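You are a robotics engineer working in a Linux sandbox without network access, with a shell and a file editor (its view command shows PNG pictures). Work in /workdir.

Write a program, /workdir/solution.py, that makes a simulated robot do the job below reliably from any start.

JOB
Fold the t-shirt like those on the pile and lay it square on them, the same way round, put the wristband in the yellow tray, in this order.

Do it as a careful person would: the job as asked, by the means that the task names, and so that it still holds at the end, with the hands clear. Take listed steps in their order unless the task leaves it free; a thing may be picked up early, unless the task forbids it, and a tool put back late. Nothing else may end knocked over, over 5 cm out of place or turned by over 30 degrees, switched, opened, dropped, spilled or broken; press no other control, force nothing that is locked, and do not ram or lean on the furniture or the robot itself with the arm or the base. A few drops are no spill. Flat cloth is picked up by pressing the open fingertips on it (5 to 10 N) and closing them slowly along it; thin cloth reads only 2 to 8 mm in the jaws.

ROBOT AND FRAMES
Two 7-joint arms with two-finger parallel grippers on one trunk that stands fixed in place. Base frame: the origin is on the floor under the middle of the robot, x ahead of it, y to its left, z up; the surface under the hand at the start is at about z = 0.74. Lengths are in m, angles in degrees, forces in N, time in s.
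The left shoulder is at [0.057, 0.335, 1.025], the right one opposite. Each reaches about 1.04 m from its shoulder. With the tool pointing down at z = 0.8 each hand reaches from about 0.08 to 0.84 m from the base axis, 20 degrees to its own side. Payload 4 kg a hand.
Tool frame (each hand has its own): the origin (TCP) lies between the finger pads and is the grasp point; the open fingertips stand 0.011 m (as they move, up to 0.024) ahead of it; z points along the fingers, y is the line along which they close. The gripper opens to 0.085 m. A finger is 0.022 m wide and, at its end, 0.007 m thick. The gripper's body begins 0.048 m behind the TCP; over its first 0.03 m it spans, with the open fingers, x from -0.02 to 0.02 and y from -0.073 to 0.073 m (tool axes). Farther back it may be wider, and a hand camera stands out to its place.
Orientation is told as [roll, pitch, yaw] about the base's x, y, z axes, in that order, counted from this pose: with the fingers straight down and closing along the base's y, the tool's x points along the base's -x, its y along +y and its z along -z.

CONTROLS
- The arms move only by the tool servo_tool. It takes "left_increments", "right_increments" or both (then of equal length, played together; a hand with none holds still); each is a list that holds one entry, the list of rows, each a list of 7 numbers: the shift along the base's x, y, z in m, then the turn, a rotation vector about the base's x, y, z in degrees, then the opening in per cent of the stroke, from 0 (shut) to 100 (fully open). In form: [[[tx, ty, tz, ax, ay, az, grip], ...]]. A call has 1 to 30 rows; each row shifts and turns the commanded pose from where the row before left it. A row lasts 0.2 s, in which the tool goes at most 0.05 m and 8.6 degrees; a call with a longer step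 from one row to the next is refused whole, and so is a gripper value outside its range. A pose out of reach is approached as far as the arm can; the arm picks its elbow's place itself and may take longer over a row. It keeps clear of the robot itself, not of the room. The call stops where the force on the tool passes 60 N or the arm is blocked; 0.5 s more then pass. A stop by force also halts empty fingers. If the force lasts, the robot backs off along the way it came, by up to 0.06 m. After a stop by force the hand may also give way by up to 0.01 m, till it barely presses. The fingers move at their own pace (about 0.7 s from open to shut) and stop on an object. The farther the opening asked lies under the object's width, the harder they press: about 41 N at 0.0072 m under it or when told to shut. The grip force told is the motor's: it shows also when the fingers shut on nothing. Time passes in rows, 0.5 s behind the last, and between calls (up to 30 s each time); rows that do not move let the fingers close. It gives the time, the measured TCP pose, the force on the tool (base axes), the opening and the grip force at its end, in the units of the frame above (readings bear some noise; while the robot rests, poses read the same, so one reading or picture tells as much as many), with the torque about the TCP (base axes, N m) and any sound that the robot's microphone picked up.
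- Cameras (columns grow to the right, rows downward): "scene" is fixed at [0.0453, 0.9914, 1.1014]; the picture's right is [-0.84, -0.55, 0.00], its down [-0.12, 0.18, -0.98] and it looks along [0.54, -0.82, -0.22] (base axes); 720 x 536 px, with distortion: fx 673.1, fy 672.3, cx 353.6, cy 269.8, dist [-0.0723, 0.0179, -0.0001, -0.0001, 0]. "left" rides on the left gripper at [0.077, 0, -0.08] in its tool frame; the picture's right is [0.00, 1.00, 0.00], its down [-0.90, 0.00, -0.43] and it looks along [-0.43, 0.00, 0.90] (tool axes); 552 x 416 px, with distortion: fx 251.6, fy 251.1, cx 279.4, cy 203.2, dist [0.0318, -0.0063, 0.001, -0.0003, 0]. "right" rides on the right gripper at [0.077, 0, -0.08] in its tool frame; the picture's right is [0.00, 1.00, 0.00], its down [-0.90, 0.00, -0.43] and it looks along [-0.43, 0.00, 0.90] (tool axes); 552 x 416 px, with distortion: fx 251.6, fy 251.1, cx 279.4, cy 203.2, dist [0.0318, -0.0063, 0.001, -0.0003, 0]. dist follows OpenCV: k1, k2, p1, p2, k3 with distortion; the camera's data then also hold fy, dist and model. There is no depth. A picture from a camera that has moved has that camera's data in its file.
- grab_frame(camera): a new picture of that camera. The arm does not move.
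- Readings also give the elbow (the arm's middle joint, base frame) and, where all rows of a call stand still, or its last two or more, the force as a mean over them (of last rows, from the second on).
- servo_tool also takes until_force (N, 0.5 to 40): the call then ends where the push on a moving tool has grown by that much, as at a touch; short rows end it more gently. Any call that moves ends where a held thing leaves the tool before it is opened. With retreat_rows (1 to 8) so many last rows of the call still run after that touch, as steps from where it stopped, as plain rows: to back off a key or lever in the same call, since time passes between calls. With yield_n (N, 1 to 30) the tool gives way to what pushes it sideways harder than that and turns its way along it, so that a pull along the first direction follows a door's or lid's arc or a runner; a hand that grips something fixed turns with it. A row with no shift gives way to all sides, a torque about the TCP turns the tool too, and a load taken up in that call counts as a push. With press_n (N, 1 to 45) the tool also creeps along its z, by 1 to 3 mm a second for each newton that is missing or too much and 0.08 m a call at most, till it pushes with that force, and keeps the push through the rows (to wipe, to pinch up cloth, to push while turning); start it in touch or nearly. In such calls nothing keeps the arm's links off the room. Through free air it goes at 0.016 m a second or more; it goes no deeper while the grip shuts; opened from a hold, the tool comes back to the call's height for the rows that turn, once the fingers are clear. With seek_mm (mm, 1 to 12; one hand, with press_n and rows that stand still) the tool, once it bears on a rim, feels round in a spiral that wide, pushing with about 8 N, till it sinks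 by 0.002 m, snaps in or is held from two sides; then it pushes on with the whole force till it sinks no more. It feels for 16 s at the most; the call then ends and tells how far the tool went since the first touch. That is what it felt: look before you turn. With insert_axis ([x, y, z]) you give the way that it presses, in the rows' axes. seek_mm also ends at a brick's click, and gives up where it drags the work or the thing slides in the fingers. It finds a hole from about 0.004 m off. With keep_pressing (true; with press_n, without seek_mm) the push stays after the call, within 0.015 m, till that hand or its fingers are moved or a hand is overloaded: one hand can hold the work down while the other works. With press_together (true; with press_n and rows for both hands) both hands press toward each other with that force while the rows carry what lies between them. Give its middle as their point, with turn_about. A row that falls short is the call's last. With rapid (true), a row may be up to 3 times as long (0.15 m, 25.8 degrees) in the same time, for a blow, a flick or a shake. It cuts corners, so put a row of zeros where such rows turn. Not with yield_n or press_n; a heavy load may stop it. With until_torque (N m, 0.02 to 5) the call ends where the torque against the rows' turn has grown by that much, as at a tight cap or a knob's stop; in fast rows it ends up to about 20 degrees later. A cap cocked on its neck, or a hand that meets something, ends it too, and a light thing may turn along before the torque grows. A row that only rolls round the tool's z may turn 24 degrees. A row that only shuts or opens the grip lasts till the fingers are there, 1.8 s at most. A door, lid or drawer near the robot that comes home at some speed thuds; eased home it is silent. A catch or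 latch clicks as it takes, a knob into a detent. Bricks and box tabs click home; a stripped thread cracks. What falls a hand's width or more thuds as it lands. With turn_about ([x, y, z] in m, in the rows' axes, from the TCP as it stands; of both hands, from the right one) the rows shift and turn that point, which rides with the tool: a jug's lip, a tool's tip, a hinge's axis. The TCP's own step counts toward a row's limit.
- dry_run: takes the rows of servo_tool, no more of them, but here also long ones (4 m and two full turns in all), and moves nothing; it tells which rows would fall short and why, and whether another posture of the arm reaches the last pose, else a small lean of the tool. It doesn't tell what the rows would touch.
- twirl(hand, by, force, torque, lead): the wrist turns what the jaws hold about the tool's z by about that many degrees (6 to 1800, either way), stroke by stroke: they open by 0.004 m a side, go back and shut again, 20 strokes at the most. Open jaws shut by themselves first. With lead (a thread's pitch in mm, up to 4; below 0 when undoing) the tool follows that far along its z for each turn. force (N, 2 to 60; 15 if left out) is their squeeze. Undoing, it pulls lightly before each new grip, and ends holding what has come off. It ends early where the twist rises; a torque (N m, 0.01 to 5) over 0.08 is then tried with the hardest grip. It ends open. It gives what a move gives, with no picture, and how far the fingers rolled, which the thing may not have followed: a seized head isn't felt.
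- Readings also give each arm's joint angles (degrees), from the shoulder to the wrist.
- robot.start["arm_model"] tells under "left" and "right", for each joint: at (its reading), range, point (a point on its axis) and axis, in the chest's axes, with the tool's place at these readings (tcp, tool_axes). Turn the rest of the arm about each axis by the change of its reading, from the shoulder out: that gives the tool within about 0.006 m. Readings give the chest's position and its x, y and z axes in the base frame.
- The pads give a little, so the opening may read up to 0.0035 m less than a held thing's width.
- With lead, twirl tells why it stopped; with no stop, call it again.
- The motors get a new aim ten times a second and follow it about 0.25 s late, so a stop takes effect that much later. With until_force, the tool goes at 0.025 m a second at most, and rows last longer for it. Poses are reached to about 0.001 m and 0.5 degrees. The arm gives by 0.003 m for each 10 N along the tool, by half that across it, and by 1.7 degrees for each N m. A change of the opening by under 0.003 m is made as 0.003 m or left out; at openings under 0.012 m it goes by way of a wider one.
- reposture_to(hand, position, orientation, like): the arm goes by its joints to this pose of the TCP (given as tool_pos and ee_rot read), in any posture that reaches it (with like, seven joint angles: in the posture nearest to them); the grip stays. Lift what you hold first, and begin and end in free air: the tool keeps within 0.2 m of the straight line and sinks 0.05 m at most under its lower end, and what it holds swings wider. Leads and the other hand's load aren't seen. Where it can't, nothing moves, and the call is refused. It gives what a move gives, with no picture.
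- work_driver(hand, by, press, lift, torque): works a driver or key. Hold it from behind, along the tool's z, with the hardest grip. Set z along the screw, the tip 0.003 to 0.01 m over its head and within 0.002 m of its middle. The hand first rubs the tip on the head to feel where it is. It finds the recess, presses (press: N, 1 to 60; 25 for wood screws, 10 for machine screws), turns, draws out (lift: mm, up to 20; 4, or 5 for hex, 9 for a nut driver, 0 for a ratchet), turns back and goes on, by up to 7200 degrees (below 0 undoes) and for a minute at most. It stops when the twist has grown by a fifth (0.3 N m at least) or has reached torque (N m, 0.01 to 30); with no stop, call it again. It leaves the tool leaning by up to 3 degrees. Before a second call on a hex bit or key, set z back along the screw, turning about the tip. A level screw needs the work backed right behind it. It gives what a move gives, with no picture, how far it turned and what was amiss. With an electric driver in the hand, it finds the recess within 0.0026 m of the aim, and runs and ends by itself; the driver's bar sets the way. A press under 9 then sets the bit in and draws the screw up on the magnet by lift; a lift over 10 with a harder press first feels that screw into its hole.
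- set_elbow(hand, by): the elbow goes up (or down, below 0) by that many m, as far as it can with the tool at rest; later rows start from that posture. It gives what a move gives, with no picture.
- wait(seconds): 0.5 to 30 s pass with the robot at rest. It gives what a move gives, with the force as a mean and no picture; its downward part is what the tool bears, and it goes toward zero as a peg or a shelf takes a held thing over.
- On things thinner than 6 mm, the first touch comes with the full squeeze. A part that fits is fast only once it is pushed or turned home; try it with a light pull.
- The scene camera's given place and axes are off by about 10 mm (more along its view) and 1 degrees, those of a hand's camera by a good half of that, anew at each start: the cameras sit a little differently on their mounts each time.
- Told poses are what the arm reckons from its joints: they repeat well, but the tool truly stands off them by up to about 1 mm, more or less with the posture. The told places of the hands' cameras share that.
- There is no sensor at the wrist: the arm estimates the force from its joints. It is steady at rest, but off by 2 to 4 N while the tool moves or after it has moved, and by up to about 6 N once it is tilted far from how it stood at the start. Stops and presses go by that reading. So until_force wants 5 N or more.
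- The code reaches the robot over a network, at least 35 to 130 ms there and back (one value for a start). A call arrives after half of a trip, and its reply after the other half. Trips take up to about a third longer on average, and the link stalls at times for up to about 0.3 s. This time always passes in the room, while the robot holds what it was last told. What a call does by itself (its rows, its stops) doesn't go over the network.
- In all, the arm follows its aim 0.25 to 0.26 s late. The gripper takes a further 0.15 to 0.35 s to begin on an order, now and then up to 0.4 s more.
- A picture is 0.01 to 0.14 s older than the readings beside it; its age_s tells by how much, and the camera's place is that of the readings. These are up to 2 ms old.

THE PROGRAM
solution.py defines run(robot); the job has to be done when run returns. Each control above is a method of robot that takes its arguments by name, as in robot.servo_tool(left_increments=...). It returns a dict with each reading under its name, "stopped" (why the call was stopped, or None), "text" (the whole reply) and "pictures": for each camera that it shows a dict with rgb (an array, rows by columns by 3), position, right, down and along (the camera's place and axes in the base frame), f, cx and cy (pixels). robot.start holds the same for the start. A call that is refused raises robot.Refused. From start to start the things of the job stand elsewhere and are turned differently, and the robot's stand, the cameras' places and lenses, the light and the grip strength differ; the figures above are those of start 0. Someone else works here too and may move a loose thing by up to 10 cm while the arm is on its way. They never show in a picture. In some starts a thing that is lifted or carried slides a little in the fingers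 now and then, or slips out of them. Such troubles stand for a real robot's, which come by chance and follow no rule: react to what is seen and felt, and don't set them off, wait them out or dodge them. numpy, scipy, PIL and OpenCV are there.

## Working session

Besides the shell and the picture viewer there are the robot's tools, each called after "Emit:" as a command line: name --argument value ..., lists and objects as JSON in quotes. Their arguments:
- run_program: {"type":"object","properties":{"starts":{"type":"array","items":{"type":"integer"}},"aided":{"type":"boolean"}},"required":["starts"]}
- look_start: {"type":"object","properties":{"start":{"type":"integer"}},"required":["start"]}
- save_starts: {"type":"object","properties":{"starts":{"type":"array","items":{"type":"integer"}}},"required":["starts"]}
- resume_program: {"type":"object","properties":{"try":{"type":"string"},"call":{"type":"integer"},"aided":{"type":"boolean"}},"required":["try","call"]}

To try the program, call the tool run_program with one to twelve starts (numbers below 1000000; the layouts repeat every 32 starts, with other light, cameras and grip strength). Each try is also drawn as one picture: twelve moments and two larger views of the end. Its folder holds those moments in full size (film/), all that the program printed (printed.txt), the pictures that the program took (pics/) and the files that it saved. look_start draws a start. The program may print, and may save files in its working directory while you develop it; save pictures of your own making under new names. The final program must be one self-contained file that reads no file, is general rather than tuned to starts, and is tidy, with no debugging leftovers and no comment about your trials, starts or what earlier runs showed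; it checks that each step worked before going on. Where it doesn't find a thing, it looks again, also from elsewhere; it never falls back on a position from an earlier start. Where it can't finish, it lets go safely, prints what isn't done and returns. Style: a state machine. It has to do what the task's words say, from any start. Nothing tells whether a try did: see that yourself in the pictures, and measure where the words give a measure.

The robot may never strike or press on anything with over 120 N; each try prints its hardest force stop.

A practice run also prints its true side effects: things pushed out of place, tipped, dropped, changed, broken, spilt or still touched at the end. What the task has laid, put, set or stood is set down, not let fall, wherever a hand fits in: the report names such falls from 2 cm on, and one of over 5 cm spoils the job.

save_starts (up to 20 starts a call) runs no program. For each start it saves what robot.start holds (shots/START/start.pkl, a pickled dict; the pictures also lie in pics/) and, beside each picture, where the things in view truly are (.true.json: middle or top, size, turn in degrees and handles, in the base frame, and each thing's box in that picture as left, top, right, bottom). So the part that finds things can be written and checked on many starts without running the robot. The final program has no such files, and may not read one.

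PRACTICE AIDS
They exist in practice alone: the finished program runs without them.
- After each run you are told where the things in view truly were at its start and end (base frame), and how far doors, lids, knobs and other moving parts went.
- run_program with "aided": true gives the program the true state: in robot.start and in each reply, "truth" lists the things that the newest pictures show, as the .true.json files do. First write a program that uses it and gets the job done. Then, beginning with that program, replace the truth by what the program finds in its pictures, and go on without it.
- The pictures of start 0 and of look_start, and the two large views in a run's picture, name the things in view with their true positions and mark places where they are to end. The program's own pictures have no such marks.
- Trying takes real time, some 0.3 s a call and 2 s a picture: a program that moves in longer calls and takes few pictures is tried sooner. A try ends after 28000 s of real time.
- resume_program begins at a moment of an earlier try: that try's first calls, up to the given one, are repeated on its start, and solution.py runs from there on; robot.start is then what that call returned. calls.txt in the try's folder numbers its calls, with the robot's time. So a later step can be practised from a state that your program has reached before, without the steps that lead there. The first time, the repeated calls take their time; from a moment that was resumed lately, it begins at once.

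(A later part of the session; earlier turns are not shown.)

Emit:
run_program --starts '[1120,1121,1124,1125,1129,1130,1132,1135,1137,1144,1147,1149]' --aided false

```text
start 1120: the program ran to its end; ended at 252 s after 140 calls; force stops 0; side effects: none; picture: runs/060_start1120/film.png
truly, at the start (base frame, m): blue antistatic t-shirt middle [0.6, 0.02, 0.742], its own corners (two of the hem, then the upper outer ends) [[0.233, -0.229, 0.742], [0.233, 0.269, 0.741], [0.783, 0.382, 0.742], [0.782, -0.342, 0.741]], the middle of its top edge [0.913, 0.02, 0.742], 100% lying open; wristband middle [0.669, 0.464, 0.75], turned -173.0 degrees; yellow tray top [0.695, -0.46, 0.744], turned -90.0 degrees
truly, at the end (base frame, m): blue antistatic t-shirt middle [0.412, -0.525, 0.792], its own corners (two of the hem, then the upper outer ends) [[0.557, -0.478, 0.789], [0.583, -0.605, 0.781], [0.498, -0.547, 0.786], [0.509, -0.516, 0.807]], the middle of its top edge [0.585, -0.526, 0.781], 28% lying open; wristband middle [0.698, -0.463, 0.754], turned 119.0 degrees; yellow tray top [0.695, -0.46, 0.744], turned -90.0 degrees
The job is done.

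start 1121: the program ran to its end; ended at 264 s after 148 calls; force stops 0; side effects: none; picture: runs/060_start1121/film.png
truly, at the start (base frame, m): blue antistatic t-shirt middle [0.55, 0.02, 0.742], its own corners (two of the hem, then the upper outer ends) [[0.183, -0.229, 0.742], [0.183, 0.269, 0.741], [0.733, 0.382, 0.742], [0.732, -0.342, 0.741]], the middle of its top edge [0.863, 0.02, 0.742], 100% lying open; wristband middle [0.692, 0.493, 0.75], turned -129.0 degrees; yellow tray top [0.645, -0.46, 0.744], turned -90.0 degrees
truly, at the end (base frame, m): blue antistatic t-shirt middle [0.365, -0.515, 0.793], its own corners (two of the hem, then the upper outer ends) [[0.523, -0.414, 0.786], [0.548, -0.62, 0.789], [0.446, -0.527, 0.785], [0.462, -0.494, 0.797]], the middle of its top edge [0.533, -0.525, 0.781], 28% lying open; wristband middle [0.65, -0.461, 0.754], turned 153.0 degrees; yellow tray top [0.645, -0.46, 0.744], turned -90.0 degrees
The job is done.

start 1124: the program ran to its end; ended at 282 s after 163 calls; force stops 0; side effects: none; picture: runs/060_start1124/film.png
truly, at the start (base frame, m): blue antistatic t-shirt middle [0.56, 0.155, 0.741], its own corners (two of the hem, then the upper outer ends) [[0.213, -0.075, 0.697], [0.217, 0.414, 0.716], [0.756, 0.51, 0.741], [0.727, -0.214, 0.741]], the middle of its top edge [0.872, 0.143, 0.742], 100% lying open; wristband middle [0.468, 0.57, 0.75], turned -70.0 degrees; yellow tray top [0.695, -0.36, 0.744], turned -90.0 degrees; folded blue t-shirt middle [0.429, -0.406, 0.769], turned -87.0 degrees; folded blue t-shirt middle [0.446, -0.41, 0.749], turned -90.0 degrees; yellow tray middle [0.695, -0.36, 0.752], turned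 -90.0 degrees
truly, at the end (base frame, m): blue antistatic t-shirt middle [0.425, -0.41, 0.793], its own corners (two of the hem, then the upper outer ends) [[0.562, -0.358, 0.788], [0.581, -0.472, 0.785], [0.514, -0.43, 0.793], [0.524, -0.413, 0.81]], the middle of its top edge [0.596, -0.408, 0.781], 27% lying open; wristband middle [0.695, -0.358, 0.754], turned -158.0 degrees; yellow tray top [0.695, -0.36, 0.744], turned -90.0 degrees; folded blue t-shirt middle [0.429, -0.406, 0.769], turned -87.0 degrees; folded blue t-shirt middle [0.446, -0.41, 0.749], turned -90.0 degrees; yellow tray middle [0.695, -0.36, 0.752], turned -90.0 degrees
The job is done.

start 1125: the program ran to its end; ended at 288 s after 168 calls; force stops 0; side effects: none; picture: runs/060_start1125/film.png
truly, at the start (base frame, m): blue antistatic t-shirt middle [0.571, 0.05, 0.742], its own corners (two of the hem, then the upper outer ends) [[0.201, -0.194, 0.742], [0.207, 0.303, 0.742], [0.758, 0.41, 0.742], [0.749, -0.314, 0.741]], the middle of its top edge [0.882, 0.046, 0.742], 100% lying open; wristband middle [0.722, 0.492, 0.75], turned -14.0 degrees; yellow tray top [0.645, -0.46, 0.744], turned -90.0 degrees; yellow tray middle [0.645, -0.46, 0.752], turned -90.0 degrees; folded blue t-shirt middle [0.377, -0.516, 0.769], turned -89.0 degrees; folded blue t-shirt middle [0.395, -0.523, 0.749], turned -91.0 degrees
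truly, at the end (base frame, m): blue antistatic t-shirt middle [0.368, -0.515, 0.792], its own corners (two of the hem, then the upper outer ends) [[0.504, -0.422, 0.788], [0.541, -0.616, 0.79], [0.448, -0.534, 0.79], [0.461, -0.527, 0.799]], the middle of its top edge [0.542, -0.514, 0.781], 28% lying open; wristband middle [0.645, -0.455, 0.754], turned -106.0 degrees; yellow tray top [0.645, -0.46, 0.744], turned -90.0 degrees
Setback in TAKE_BAND: the wristband is not in the fingers
The job is done.

start 1129: the program ran to its end; ended at 276 s after 177 calls; force stops 0; side effects: none; picture: runs/060_start1129/film.png
truly, at the start (base frame, m): blue antistatic t-shirt middle [0.611, 0.209, 0.742], its own corners (two of the hem, then the upper outer ends) [[0.236, -0.027, 0.742], [0.252, 0.47, 0.742], [0.805, 0.565, 0.742], [0.781, -0.158, 0.741]], the middle of its top edge [0.924, 0.199, 0.742], 100% lying open; wristband middle [0.617, 0.583, 0.75], turned -103.0 degrees; yellow tray top [0.695, -0.31, 0.744], turned -90.0 degrees; folded blue t-shirt middle [0.427, -0.366, 0.769], turned -89.0 degrees; folded blue t-shirt middle [0.445, -0.373, 0.749], turned -91.0 degrees; yellow tray middle [0.695, -0.31, 0.752], turned -90.0 degrees
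truly, at the end (base frame, m): blue antistatic t-shirt middle [0.419, -0.367, 0.792], its own corners (two of the hem, then the upper outer ends) [[0.557, -0.302, 0.789], [0.578, -0.477, 0.797], [0.504, -0.401, 0.785], [0.517, -0.352, 0.799]], the middle of its top edge [0.59, -0.366, 0.781], 29% lying open; wristband middle [0.696, -0.306, 0.754], turned 176.0 degrees; yellow tray top [0.696, -0.309, 0.744], turned -90.0 degrees; folded blue t-shirt middle [0.427, -0.366, 0.769], turned -89.0 degrees; folded blue t-shirt middle [0.445, -0.373, 0.749], turned -91.0 degrees; yellow tray middle [0.696, -0.309, 0.752], turned -90.0 degrees
Setback in PUT_BAND: a move was stopped: stopped in row 5 (right hand): the held thing left the tool; the commanded pose is now the measured one
Setback in TAKE_BAND: a finger has landed on something
The job is done.

start 1130: the program ran to its end; ended at 312 s after 177 calls; force stops 0; side effects: none; picture: runs/060_start1130/film.png
truly, at the start (base frame, m): blue antistatic t-shirt middle [0.578, 0.15, 0.742], its own corners (two of the hem, then the upper outer ends) [[0.213, -0.101, 0.742], [0.209, 0.396, 0.742], [0.758, 0.513, 0.741], [0.763, -0.21, 0.741]], the middle of its top edge [0.886, 0.152, 0.742], 100% lying open; wristband middle [0.593, 0.582, 0.75], turned 6.0 degrees; yellow tray top [0.645, -0.36, 0.744], turned -90.0 degrees
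truly, at the end (base frame, m): blue antistatic t-shirt middle [0.358, -0.423, 0.792], its own corners (two of the hem, then the upper outer ends) [[0.502, -0.356, 0.785], [0.523, -0.528, 0.785], [0.444, -0.463, 0.784], [0.455, -0.397, 0.794]], the middle of its top edge [0.533, -0.43, 0.781], 29% lying open; wristband middle [0.644, -0.363, 0.754], turned -62.0 degrees; yellow tray top [0.645, -0.36, 0.744], turned -90.0 degrees; folded blue t-shirt middle [0.371, -0.42, 0.769], turned -88.0 degrees; yellow tray middle [0.645, -0.36, 0.752], turned -90.0 degrees; folded blue t-shirt middle [0.389, -0.426, 0.749], turned -91.0 degrees
Setback in RELAY_BAND: a move was stopped: stopped in row 17 (left hand): the held thing left the tool; the commanded pose is now the measured one
The job is done.

start 1132: the program ran to its end; ended at 281 s after 153 calls; force stops 0; side effects: none; picture: runs/060_start1132/film.png
truly, at the start (base frame, m): blue antistatic t-shirt middle [0.6, 0.17, 0.742], its own corners (two of the hem, then the upper outer ends) [[0.233, -0.079, 0.742], [0.233, 0.419, 0.741], [0.783, 0.532, 0.742], [0.782, -0.192, 0.741]], the middle of its top edge [0.913, 0.17, 0.742], 100% lying open; wristband middle [0.617, 0.714, 0.75], turned 97.0 degrees; yellow tray top [0.695, -0.31, 0.744], turned -90.0 degrees; folded blue t-shirt middle [0.426, -0.344, 0.769], turned -89.0 degrees; folded blue t-shirt middle [0.444, -0.351, 0.749], turned -92.0 degrees
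truly, at the end (base frame, m): blue antistatic t-shirt middle [0.419, -0.343, 0.791], its own corners (two of the hem, then the upper outer ends) [[0.541, -0.275, 0.79], [0.575, -0.44, 0.788], [0.509, -0.384, 0.795], [0.532, -0.312, 0.798]], the middle of its top edge [0.602, -0.351, 0.781], 30% lying open; wristband middle [0.694, -0.311, 0.754], turned 8.0 degrees; yellow tray top [0.695, -0.31, 0.744], turned -90.0 degrees; folded blue t-shirt middle [0.426, -0.344, 0.769], turned -89.0 degrees; folded blue t-shirt middle [0.444, -0.351, 0.749], turned -92.0 degrees; yellow tray middle [0.695, -0.31, 0.752], turned -90.0 degrees
The job is done.

start 1135: the program ran to its end; ended at 273 s after 156 calls; force stops 0; side effects: none; picture: runs/060_start1135/film.png
truly, at the start (base frame, m): blue antistatic t-shirt middle [0.608, 0.154, 0.742], its own corners (two of the hem, then the upper outer ends) [[0.232, -0.081, 0.742], [0.25, 0.416, 0.742], [0.804, 0.51, 0.741], [0.777, -0.214, 0.741]], the middle of its top edge [0.921, 0.143, 0.742], 100% lying open; wristband middle [0.648, 0.542, 0.75], turned -146.0 degrees; yellow tray top [0.695, -0.36, 0.744], turned -90.0 degrees; folded blue t-shirt middle [0.427, -0.416, 0.769], turned -89.0 degrees; yellow tray middle [0.695, -0.36, 0.752], turned -90.0 degrees; folded blue t-shirt middle [0.445, -0.423, 0.749], turned -91.0 degrees
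truly, at the end (base frame, m): blue antistatic t-shirt middle [0.415, -0.415, 0.792], its own corners (two of the hem, then the upper outer ends) [[0.557, -0.345, 0.786], [0.592, -0.52, 0.785], [0.494, -0.444, 0.787], [0.516, -0.407, 0.796]], the middle of its top edge [0.587, -0.425, 0.781], 28% lying open; wristband middle [0.695, -0.359, 0.754], turned 140.0 degrees; yellow tray top [0.695, -0.36, 0.744], turned -90.0 degrees; folded blue t-shirt middle [0.427, -0.416, 0.769], turned -89.0 degrees; folded blue t-shirt middle [0.445, -0.423, 0.749], turned -91.0 degrees; yellow tray middle [0.695, -0.36, 0.752], turned -90.0 degrees
The job is done.

start 1137: the program ran to its end; ended at 339 s after 205 calls; force stops 0; side effects: none; picture: runs/060_start1137/film.png
truly, at the start (base frame, m): blue antistatic t-shirt middle [0.566, 0.114, 0.741], its own corners (two of the hem, then the upper outer ends) [[0.214, -0.115, 0.702], [0.216, 0.377, 0.725], [0.764, 0.468, 0.741], [0.731, -0.256, 0.741]], the middle of its top edge [0.878, 0.1, 0.742], 100% lying open; wristband middle [0.691, 0.598, 0.75], turned 48.0 degrees; yellow tray top [0.695, -0.41, 0.744], turned -90.0 degrees; folded blue t-shirt middle [0.42, -0.442, 0.769], turned -89.0 degrees; yellow tray middle [0.695, -0.41, 0.752], turned -90.0 degrees; folded blue t-shirt middle [0.438, -0.449, 0.749], turned -92.0 degrees
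truly, at the end (base frame, m): blue antistatic t-shirt middle [0.413, -0.443, 0.792], its own corners (two of the hem, then the upper outer ends) [[0.55, -0.382, 0.79], [0.584, -0.538, 0.781], [0.492, -0.46, 0.784], [0.516, -0.45, 0.793]], the middle of its top edge [0.586, -0.446, 0.781], 27% lying open; wristband middle [0.696, -0.41, 0.754], turned -31.0 degrees; yellow tray top [0.695, -0.41, 0.744], turned -90.0 degrees; folded blue t-shirt middle [0.42, -0.442, 0.769], turned -89.0 degrees; folded blue t-shirt middle [0.438, -0.449, 0.749], turned -92.0 degrees
Setback in RELAY_BAND: a move was stopped: stopped in row 5 (left hand): the held thing left the tool; the commanded pose is now the measured one
The job is done.

start 1144: the program ran to its end; ended at 252 s after 140 calls; force stops 0; side effects: none; picture: runs/060_start1144/film.png
truly, at the start (base frame, m): blue antistatic t-shirt middle [0.6, 0.07, 0.742], its own corners (two of the hem, then the upper outer ends) [[0.233, -0.179, 0.742], [0.233, 0.319, 0.741], [0.783, 0.432, 0.742], [0.782, -0.292, 0.741]], the middle of its top edge [0.913, 0.07, 0.742], 100% lying open; wristband middle [0.561, 0.468, 0.75], turned -39.0 degrees; yellow tray top [0.695, -0.41, 0.744], turned -90.0 degrees
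truly, at the end (base frame, m): blue antistatic t-shirt middle [0.414, -0.484, 0.792], its own corners (two of the hem, then the upper outer ends) [[0.541, -0.437, 0.794], [0.59, -0.544, 0.781], [0.503, -0.522, 0.785], [0.501, -0.52, 0.797]], the middle of its top edge [0.581, -0.476, 0.781], 27% lying open; wristband middle [0.696, -0.411, 0.754], turned -111.0 degrees; yellow tray top [0.695, -0.41, 0.744], turned -90.0 degrees; folded blue t-shirt middle [0.426, -0.479, 0.769], turned -87.0 degrees; folded blue t-shirt middle [0.442, -0.483, 0.749], turned -90.0 degrees
The job is done.

start 1147: the program ran to its end; ended at 277 s after 149 calls; force stops 0; side effects: none; picture: runs/060_start1147/film.png
truly, at the start (base frame, m): blue antistatic t-shirt middle [0.55, 0.07, 0.742], its own corners (two of the hem, then the upper outer ends) [[0.183, -0.179, 0.742], [0.183, 0.319, 0.741], [0.733, 0.432, 0.742], [0.732, -0.292, 0.741]], the middle of its top edge [0.863, 0.07, 0.742], 100% lying open; wristband middle [0.666, 0.534, 0.75], turned -115.0 degrees; yellow tray top [0.645, -0.41, 0.744], turned -90.0 degrees; yellow tray middle [0.645, -0.41, 0.752], turned -90.0 degrees; folded blue t-shirt middle [0.369, -0.451, 0.769], turned -89.0 degrees
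truly, at the end (base frame, m): blue antistatic t-shirt middle [0.356, -0.449, 0.792], its own corners (two of the hem, then the upper outer ends) [[0.506, -0.399, 0.788], [0.534, -0.558, 0.784], [0.436, -0.461, 0.784], [0.454, -0.423, 0.804]], the middle of its top edge [0.522, -0.442, 0.781], 28% lying open; wristband middle [0.649, -0.408, 0.754], turned 162.0 degrees; yellow tray top [0.645, -0.41, 0.744], turned -90.0 degrees; folded blue t-shirt middle [0.369, -0.451, 0.769], turned -89.0 degrees; yellow tray middle [0.645, -0.41, 0.752], turned -90.0 degrees; folded blue t-shirt middle [0.387, -0.457, 0.749], turned -91.0 degrees
The job is done.

start 1149: the program ran to its end; ended at 314 s after 179 calls; force stops 0; side effects: none; picture: runs/060_start1149/film.png
truly, at the start (base frame, m): blue antistatic t-shirt middle [0.588, 0.189, 0.742], its own corners (two of the hem, then the upper outer ends) [[0.221, -0.054, 0.732], [0.225, 0.443, 0.74], [0.776, 0.548, 0.742], [0.763, -0.175, 0.741]], the middle of its top edge [0.901, 0.184, 0.742], 100% lying open; wristband middle [0.629, 0.682, 0.75], turned 34.0 degrees; yellow tray top [0.695, -0.36, 0.744], turned -90.0 degrees; yellow tray middle [0.695, -0.36, 0.752], turned -90.0 degrees; folded blue t-shirt middle [0.427, -0.416, 0.769], turned -89.0 degrees; folded blue t-shirt middle [0.445, -0.423, 0.749], turned -91.0 degrees
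truly, at the end (base frame, m): blue antistatic t-shirt middle [0.421, -0.416, 0.792], its own corners (two of the hem, then the upper outer ends) [[0.561, -0.331, 0.797], [0.573, -0.517, 0.787], [0.512, -0.455, 0.786], [0.529, -0.404, 0.789]], the middle of its top edge [0.601, -0.41, 0.781], 29% lying open; wristband middle [0.695, -0.363, 0.754], turned -59.0 degrees; yellow tray top [0.695, -0.36, 0.744], turned -90.0 degrees; folded blue t-shirt middle [0.427, -0.416, 0.769], turned -89.0 degrees; folded blue t-shirt middle [0.445, -0.423, 0.749], turned -91.0 degrees; yellow tray middle [0.695, -0.36, 0.752], turned -90.0 degrees
The job is done.
```

```bash
cd /workdir; python3 dev/fin.py view/fin.png $(ls runs|grep ^060)
```

```text
1120 L0  edges(front right back left)  -2  -6  -8  -8 | size L,W  -6  -2 | out L,R  +4 +10 | emblem  -8 | turn -0.4 | grown 34 | pats 0
1121 L1  edges(front right back left)  -7  -2  -2  +8 | size L,W  +5 +11 | out L,R  +8  +3 | emblem  -9 | turn +0.4 | grown 24 | pats 1
1124 L4  edges(front right back left)  +3  +5  +5  -3 | size L,W  +2  -7 | out L,R  +5  +3 | emblem -14 | turn +0.7 | grown 31 | pats 1
1125 L5  edges(front right back left)  -9  +0  +2  +2 | size L,W +11  +2 | out L,R  +5  +5 | emblem  -4 | turn -1.4 | grown 25 | pats 1
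1129 L9  edges(front right back left)  -0  -3  +2  +8 | size L,W  +3 +11 | out L,R +10  +6 | emblem  -2 | turn +0.3 | grown 30 | pats 0
1130 L10 edges(front right back left)  -7  -4  -2  +3 | size L,W  +5  +7 | out L,R  +3  +5 | emblem -10 | turn -1.4 | grown 25 | pats 1
1132 L12 edges(front right back left)  -4  -0 +16  +5 | size L,W +20  +6 | out L,R  +2  +3 | emblem  -7 | turn -0.8 | grown 22 | pats 1
1135 L15 edges(front right back left)  -3  -2  -1  +5 | size L,W  +2  +7 | out L,R  +3  +6 | emblem  -5 | turn -0.5 | grown 26 | pats 1
1137 L17 edges(front right back left)  -0  -2  +2  +2 | size L,W  +2  +4 | out L,R  +4  +6 | emblem  -5 | turn -1.1 | grown 22 | pats 3
1144 L24 edges(front right back left)  -1  +6  +2  +1 | size L,W  +2  -5 | out L,R +10  +2 | emblem  -5 | turn +1.4 | grown 29 | pats 0
1147 L27 edges(front right back left)  -4  +1  -4  +4 | size L,W  +0  +4 | out L,R  +6  +6 | emblem  +2 | turn -0.2 | grown 23 | pats 1
1149 L29 edges(front right back left)  +2  +0  +8  +7 | size L,W  +6  +7 | out L,R  +7  +3 | emblem  -1 | turn +0.1 | grown 25 | pats 2
```

View /workdir/view/fin.png

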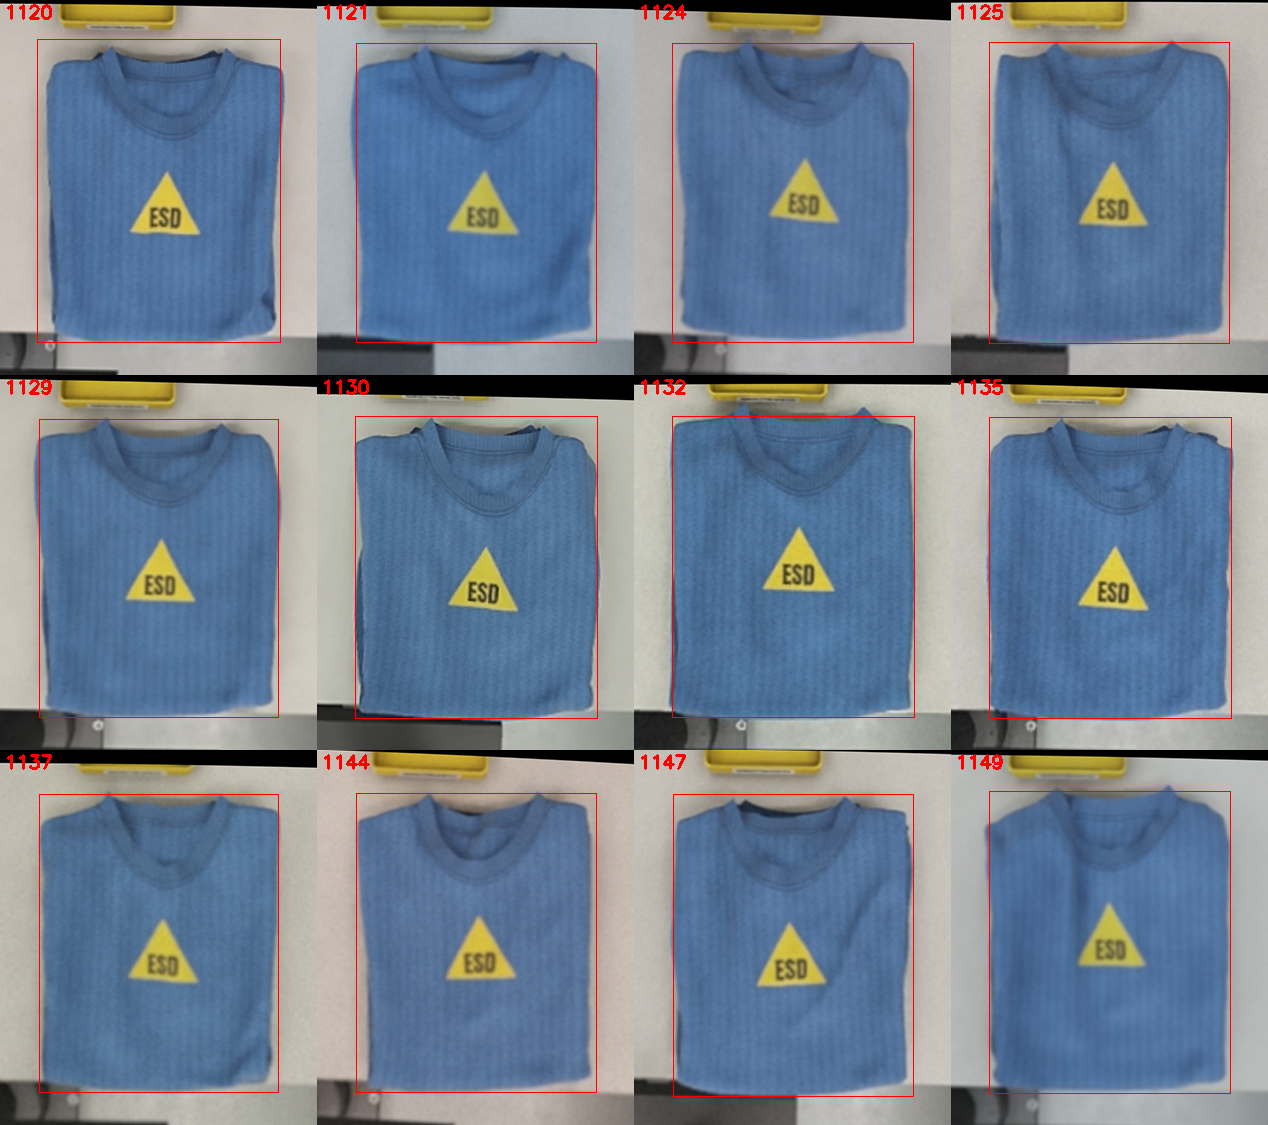

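```bash
cd /workdir; python3 - <<'E'
import cv2,glob,numpy as np,os
ims=[]
for n in ('060_start1147','060_start1149','059_start1111'):
    d='/workdir/runs/'+n
    im=cv2.imread(d+'/film.png')[600:1000]; cv2.putText(im,d[-4:],(4,18),0,.6,(0,0,255),2); ims.append(im)
cv2.imwrite('/workdir/view/side.png',np.vstack(ims))
E
cmp solution.py dev/old/clean059.py && echo same; grep -nE "open\(|pickle|truth|start[0-9]|import os" solution.py; cat runs/059_*/printed.txt runs/060_*/printed.txt | sort | uniq -c
```

```text
same
      1 Setback in PUT_BAND: a move was stopped: stopped in row 5 (right hand): the held thing left the tool; the commanded pose is now the measured one
      2 Setback in PUT_BAND: a move was stopped: stopped in row 6 (right hand): the held thing left the tool; the commanded pose is now the measured one
      2 Setback in RELAY_BAND: a move was stopped: stopped in row 17 (left hand): the held thing left the tool; the commanded pose is now the measured one
      1 Setback in RELAY_BAND: a move was stopped: stopped in row 5 (left hand): the held thing left the tool; the commanded pose is now the measured one
      1 Setback in TAKE_BAND: a finger has landed on something
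      2 Setback in TAKE_BAND: the wristband is not in the fingers
     24 The job is done.
```

View /workdir/view/side.png

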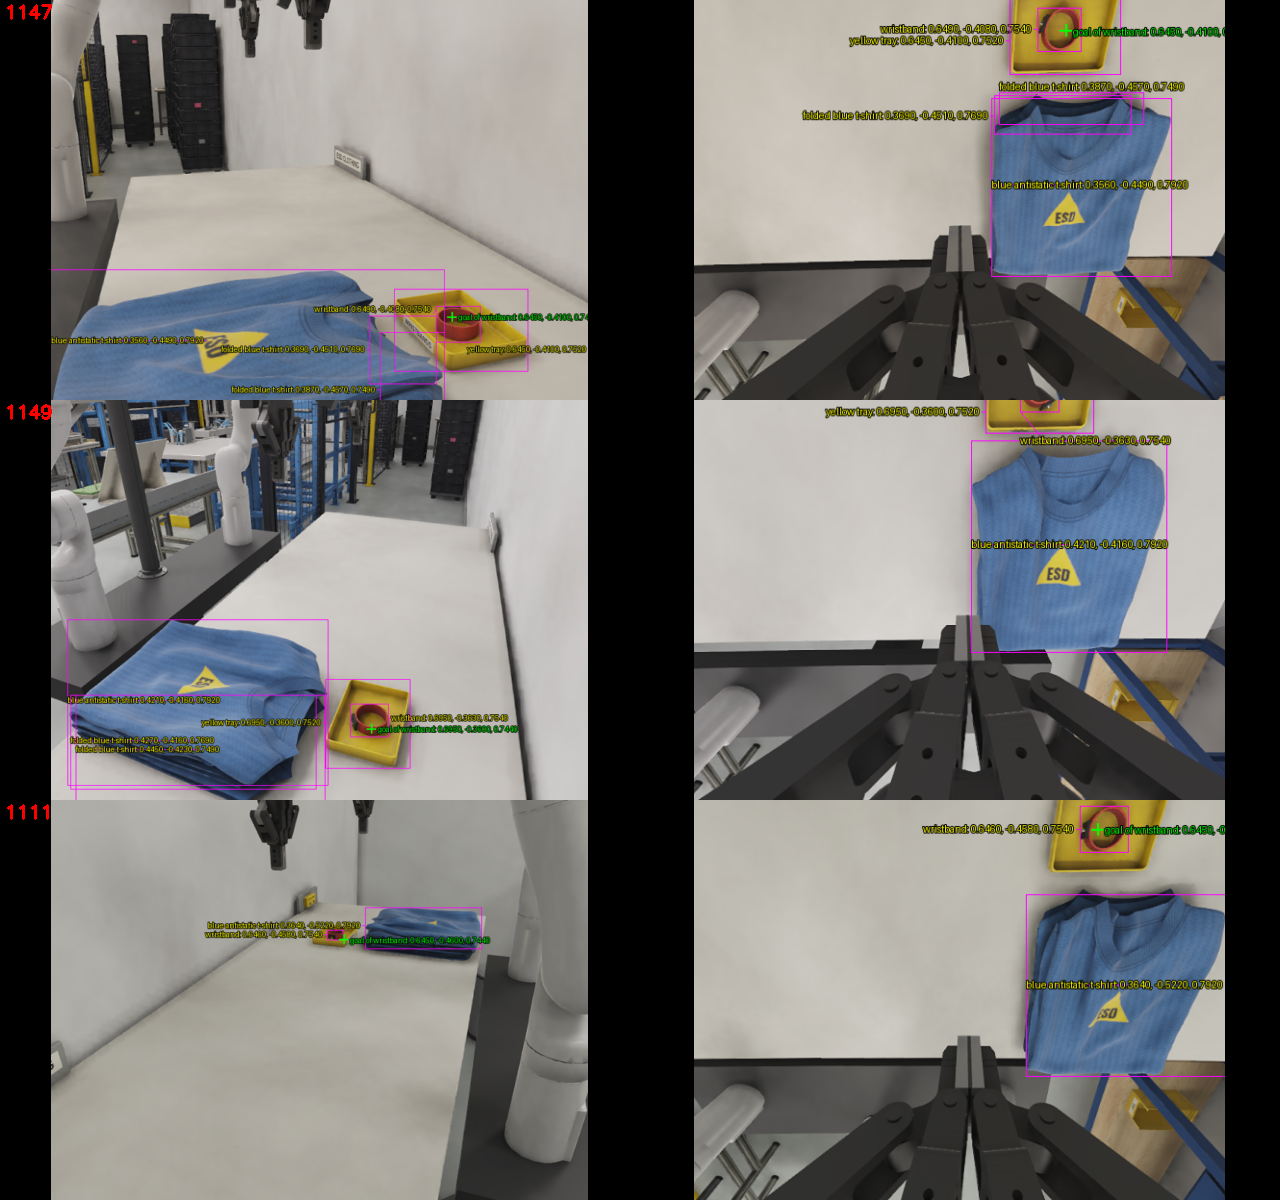

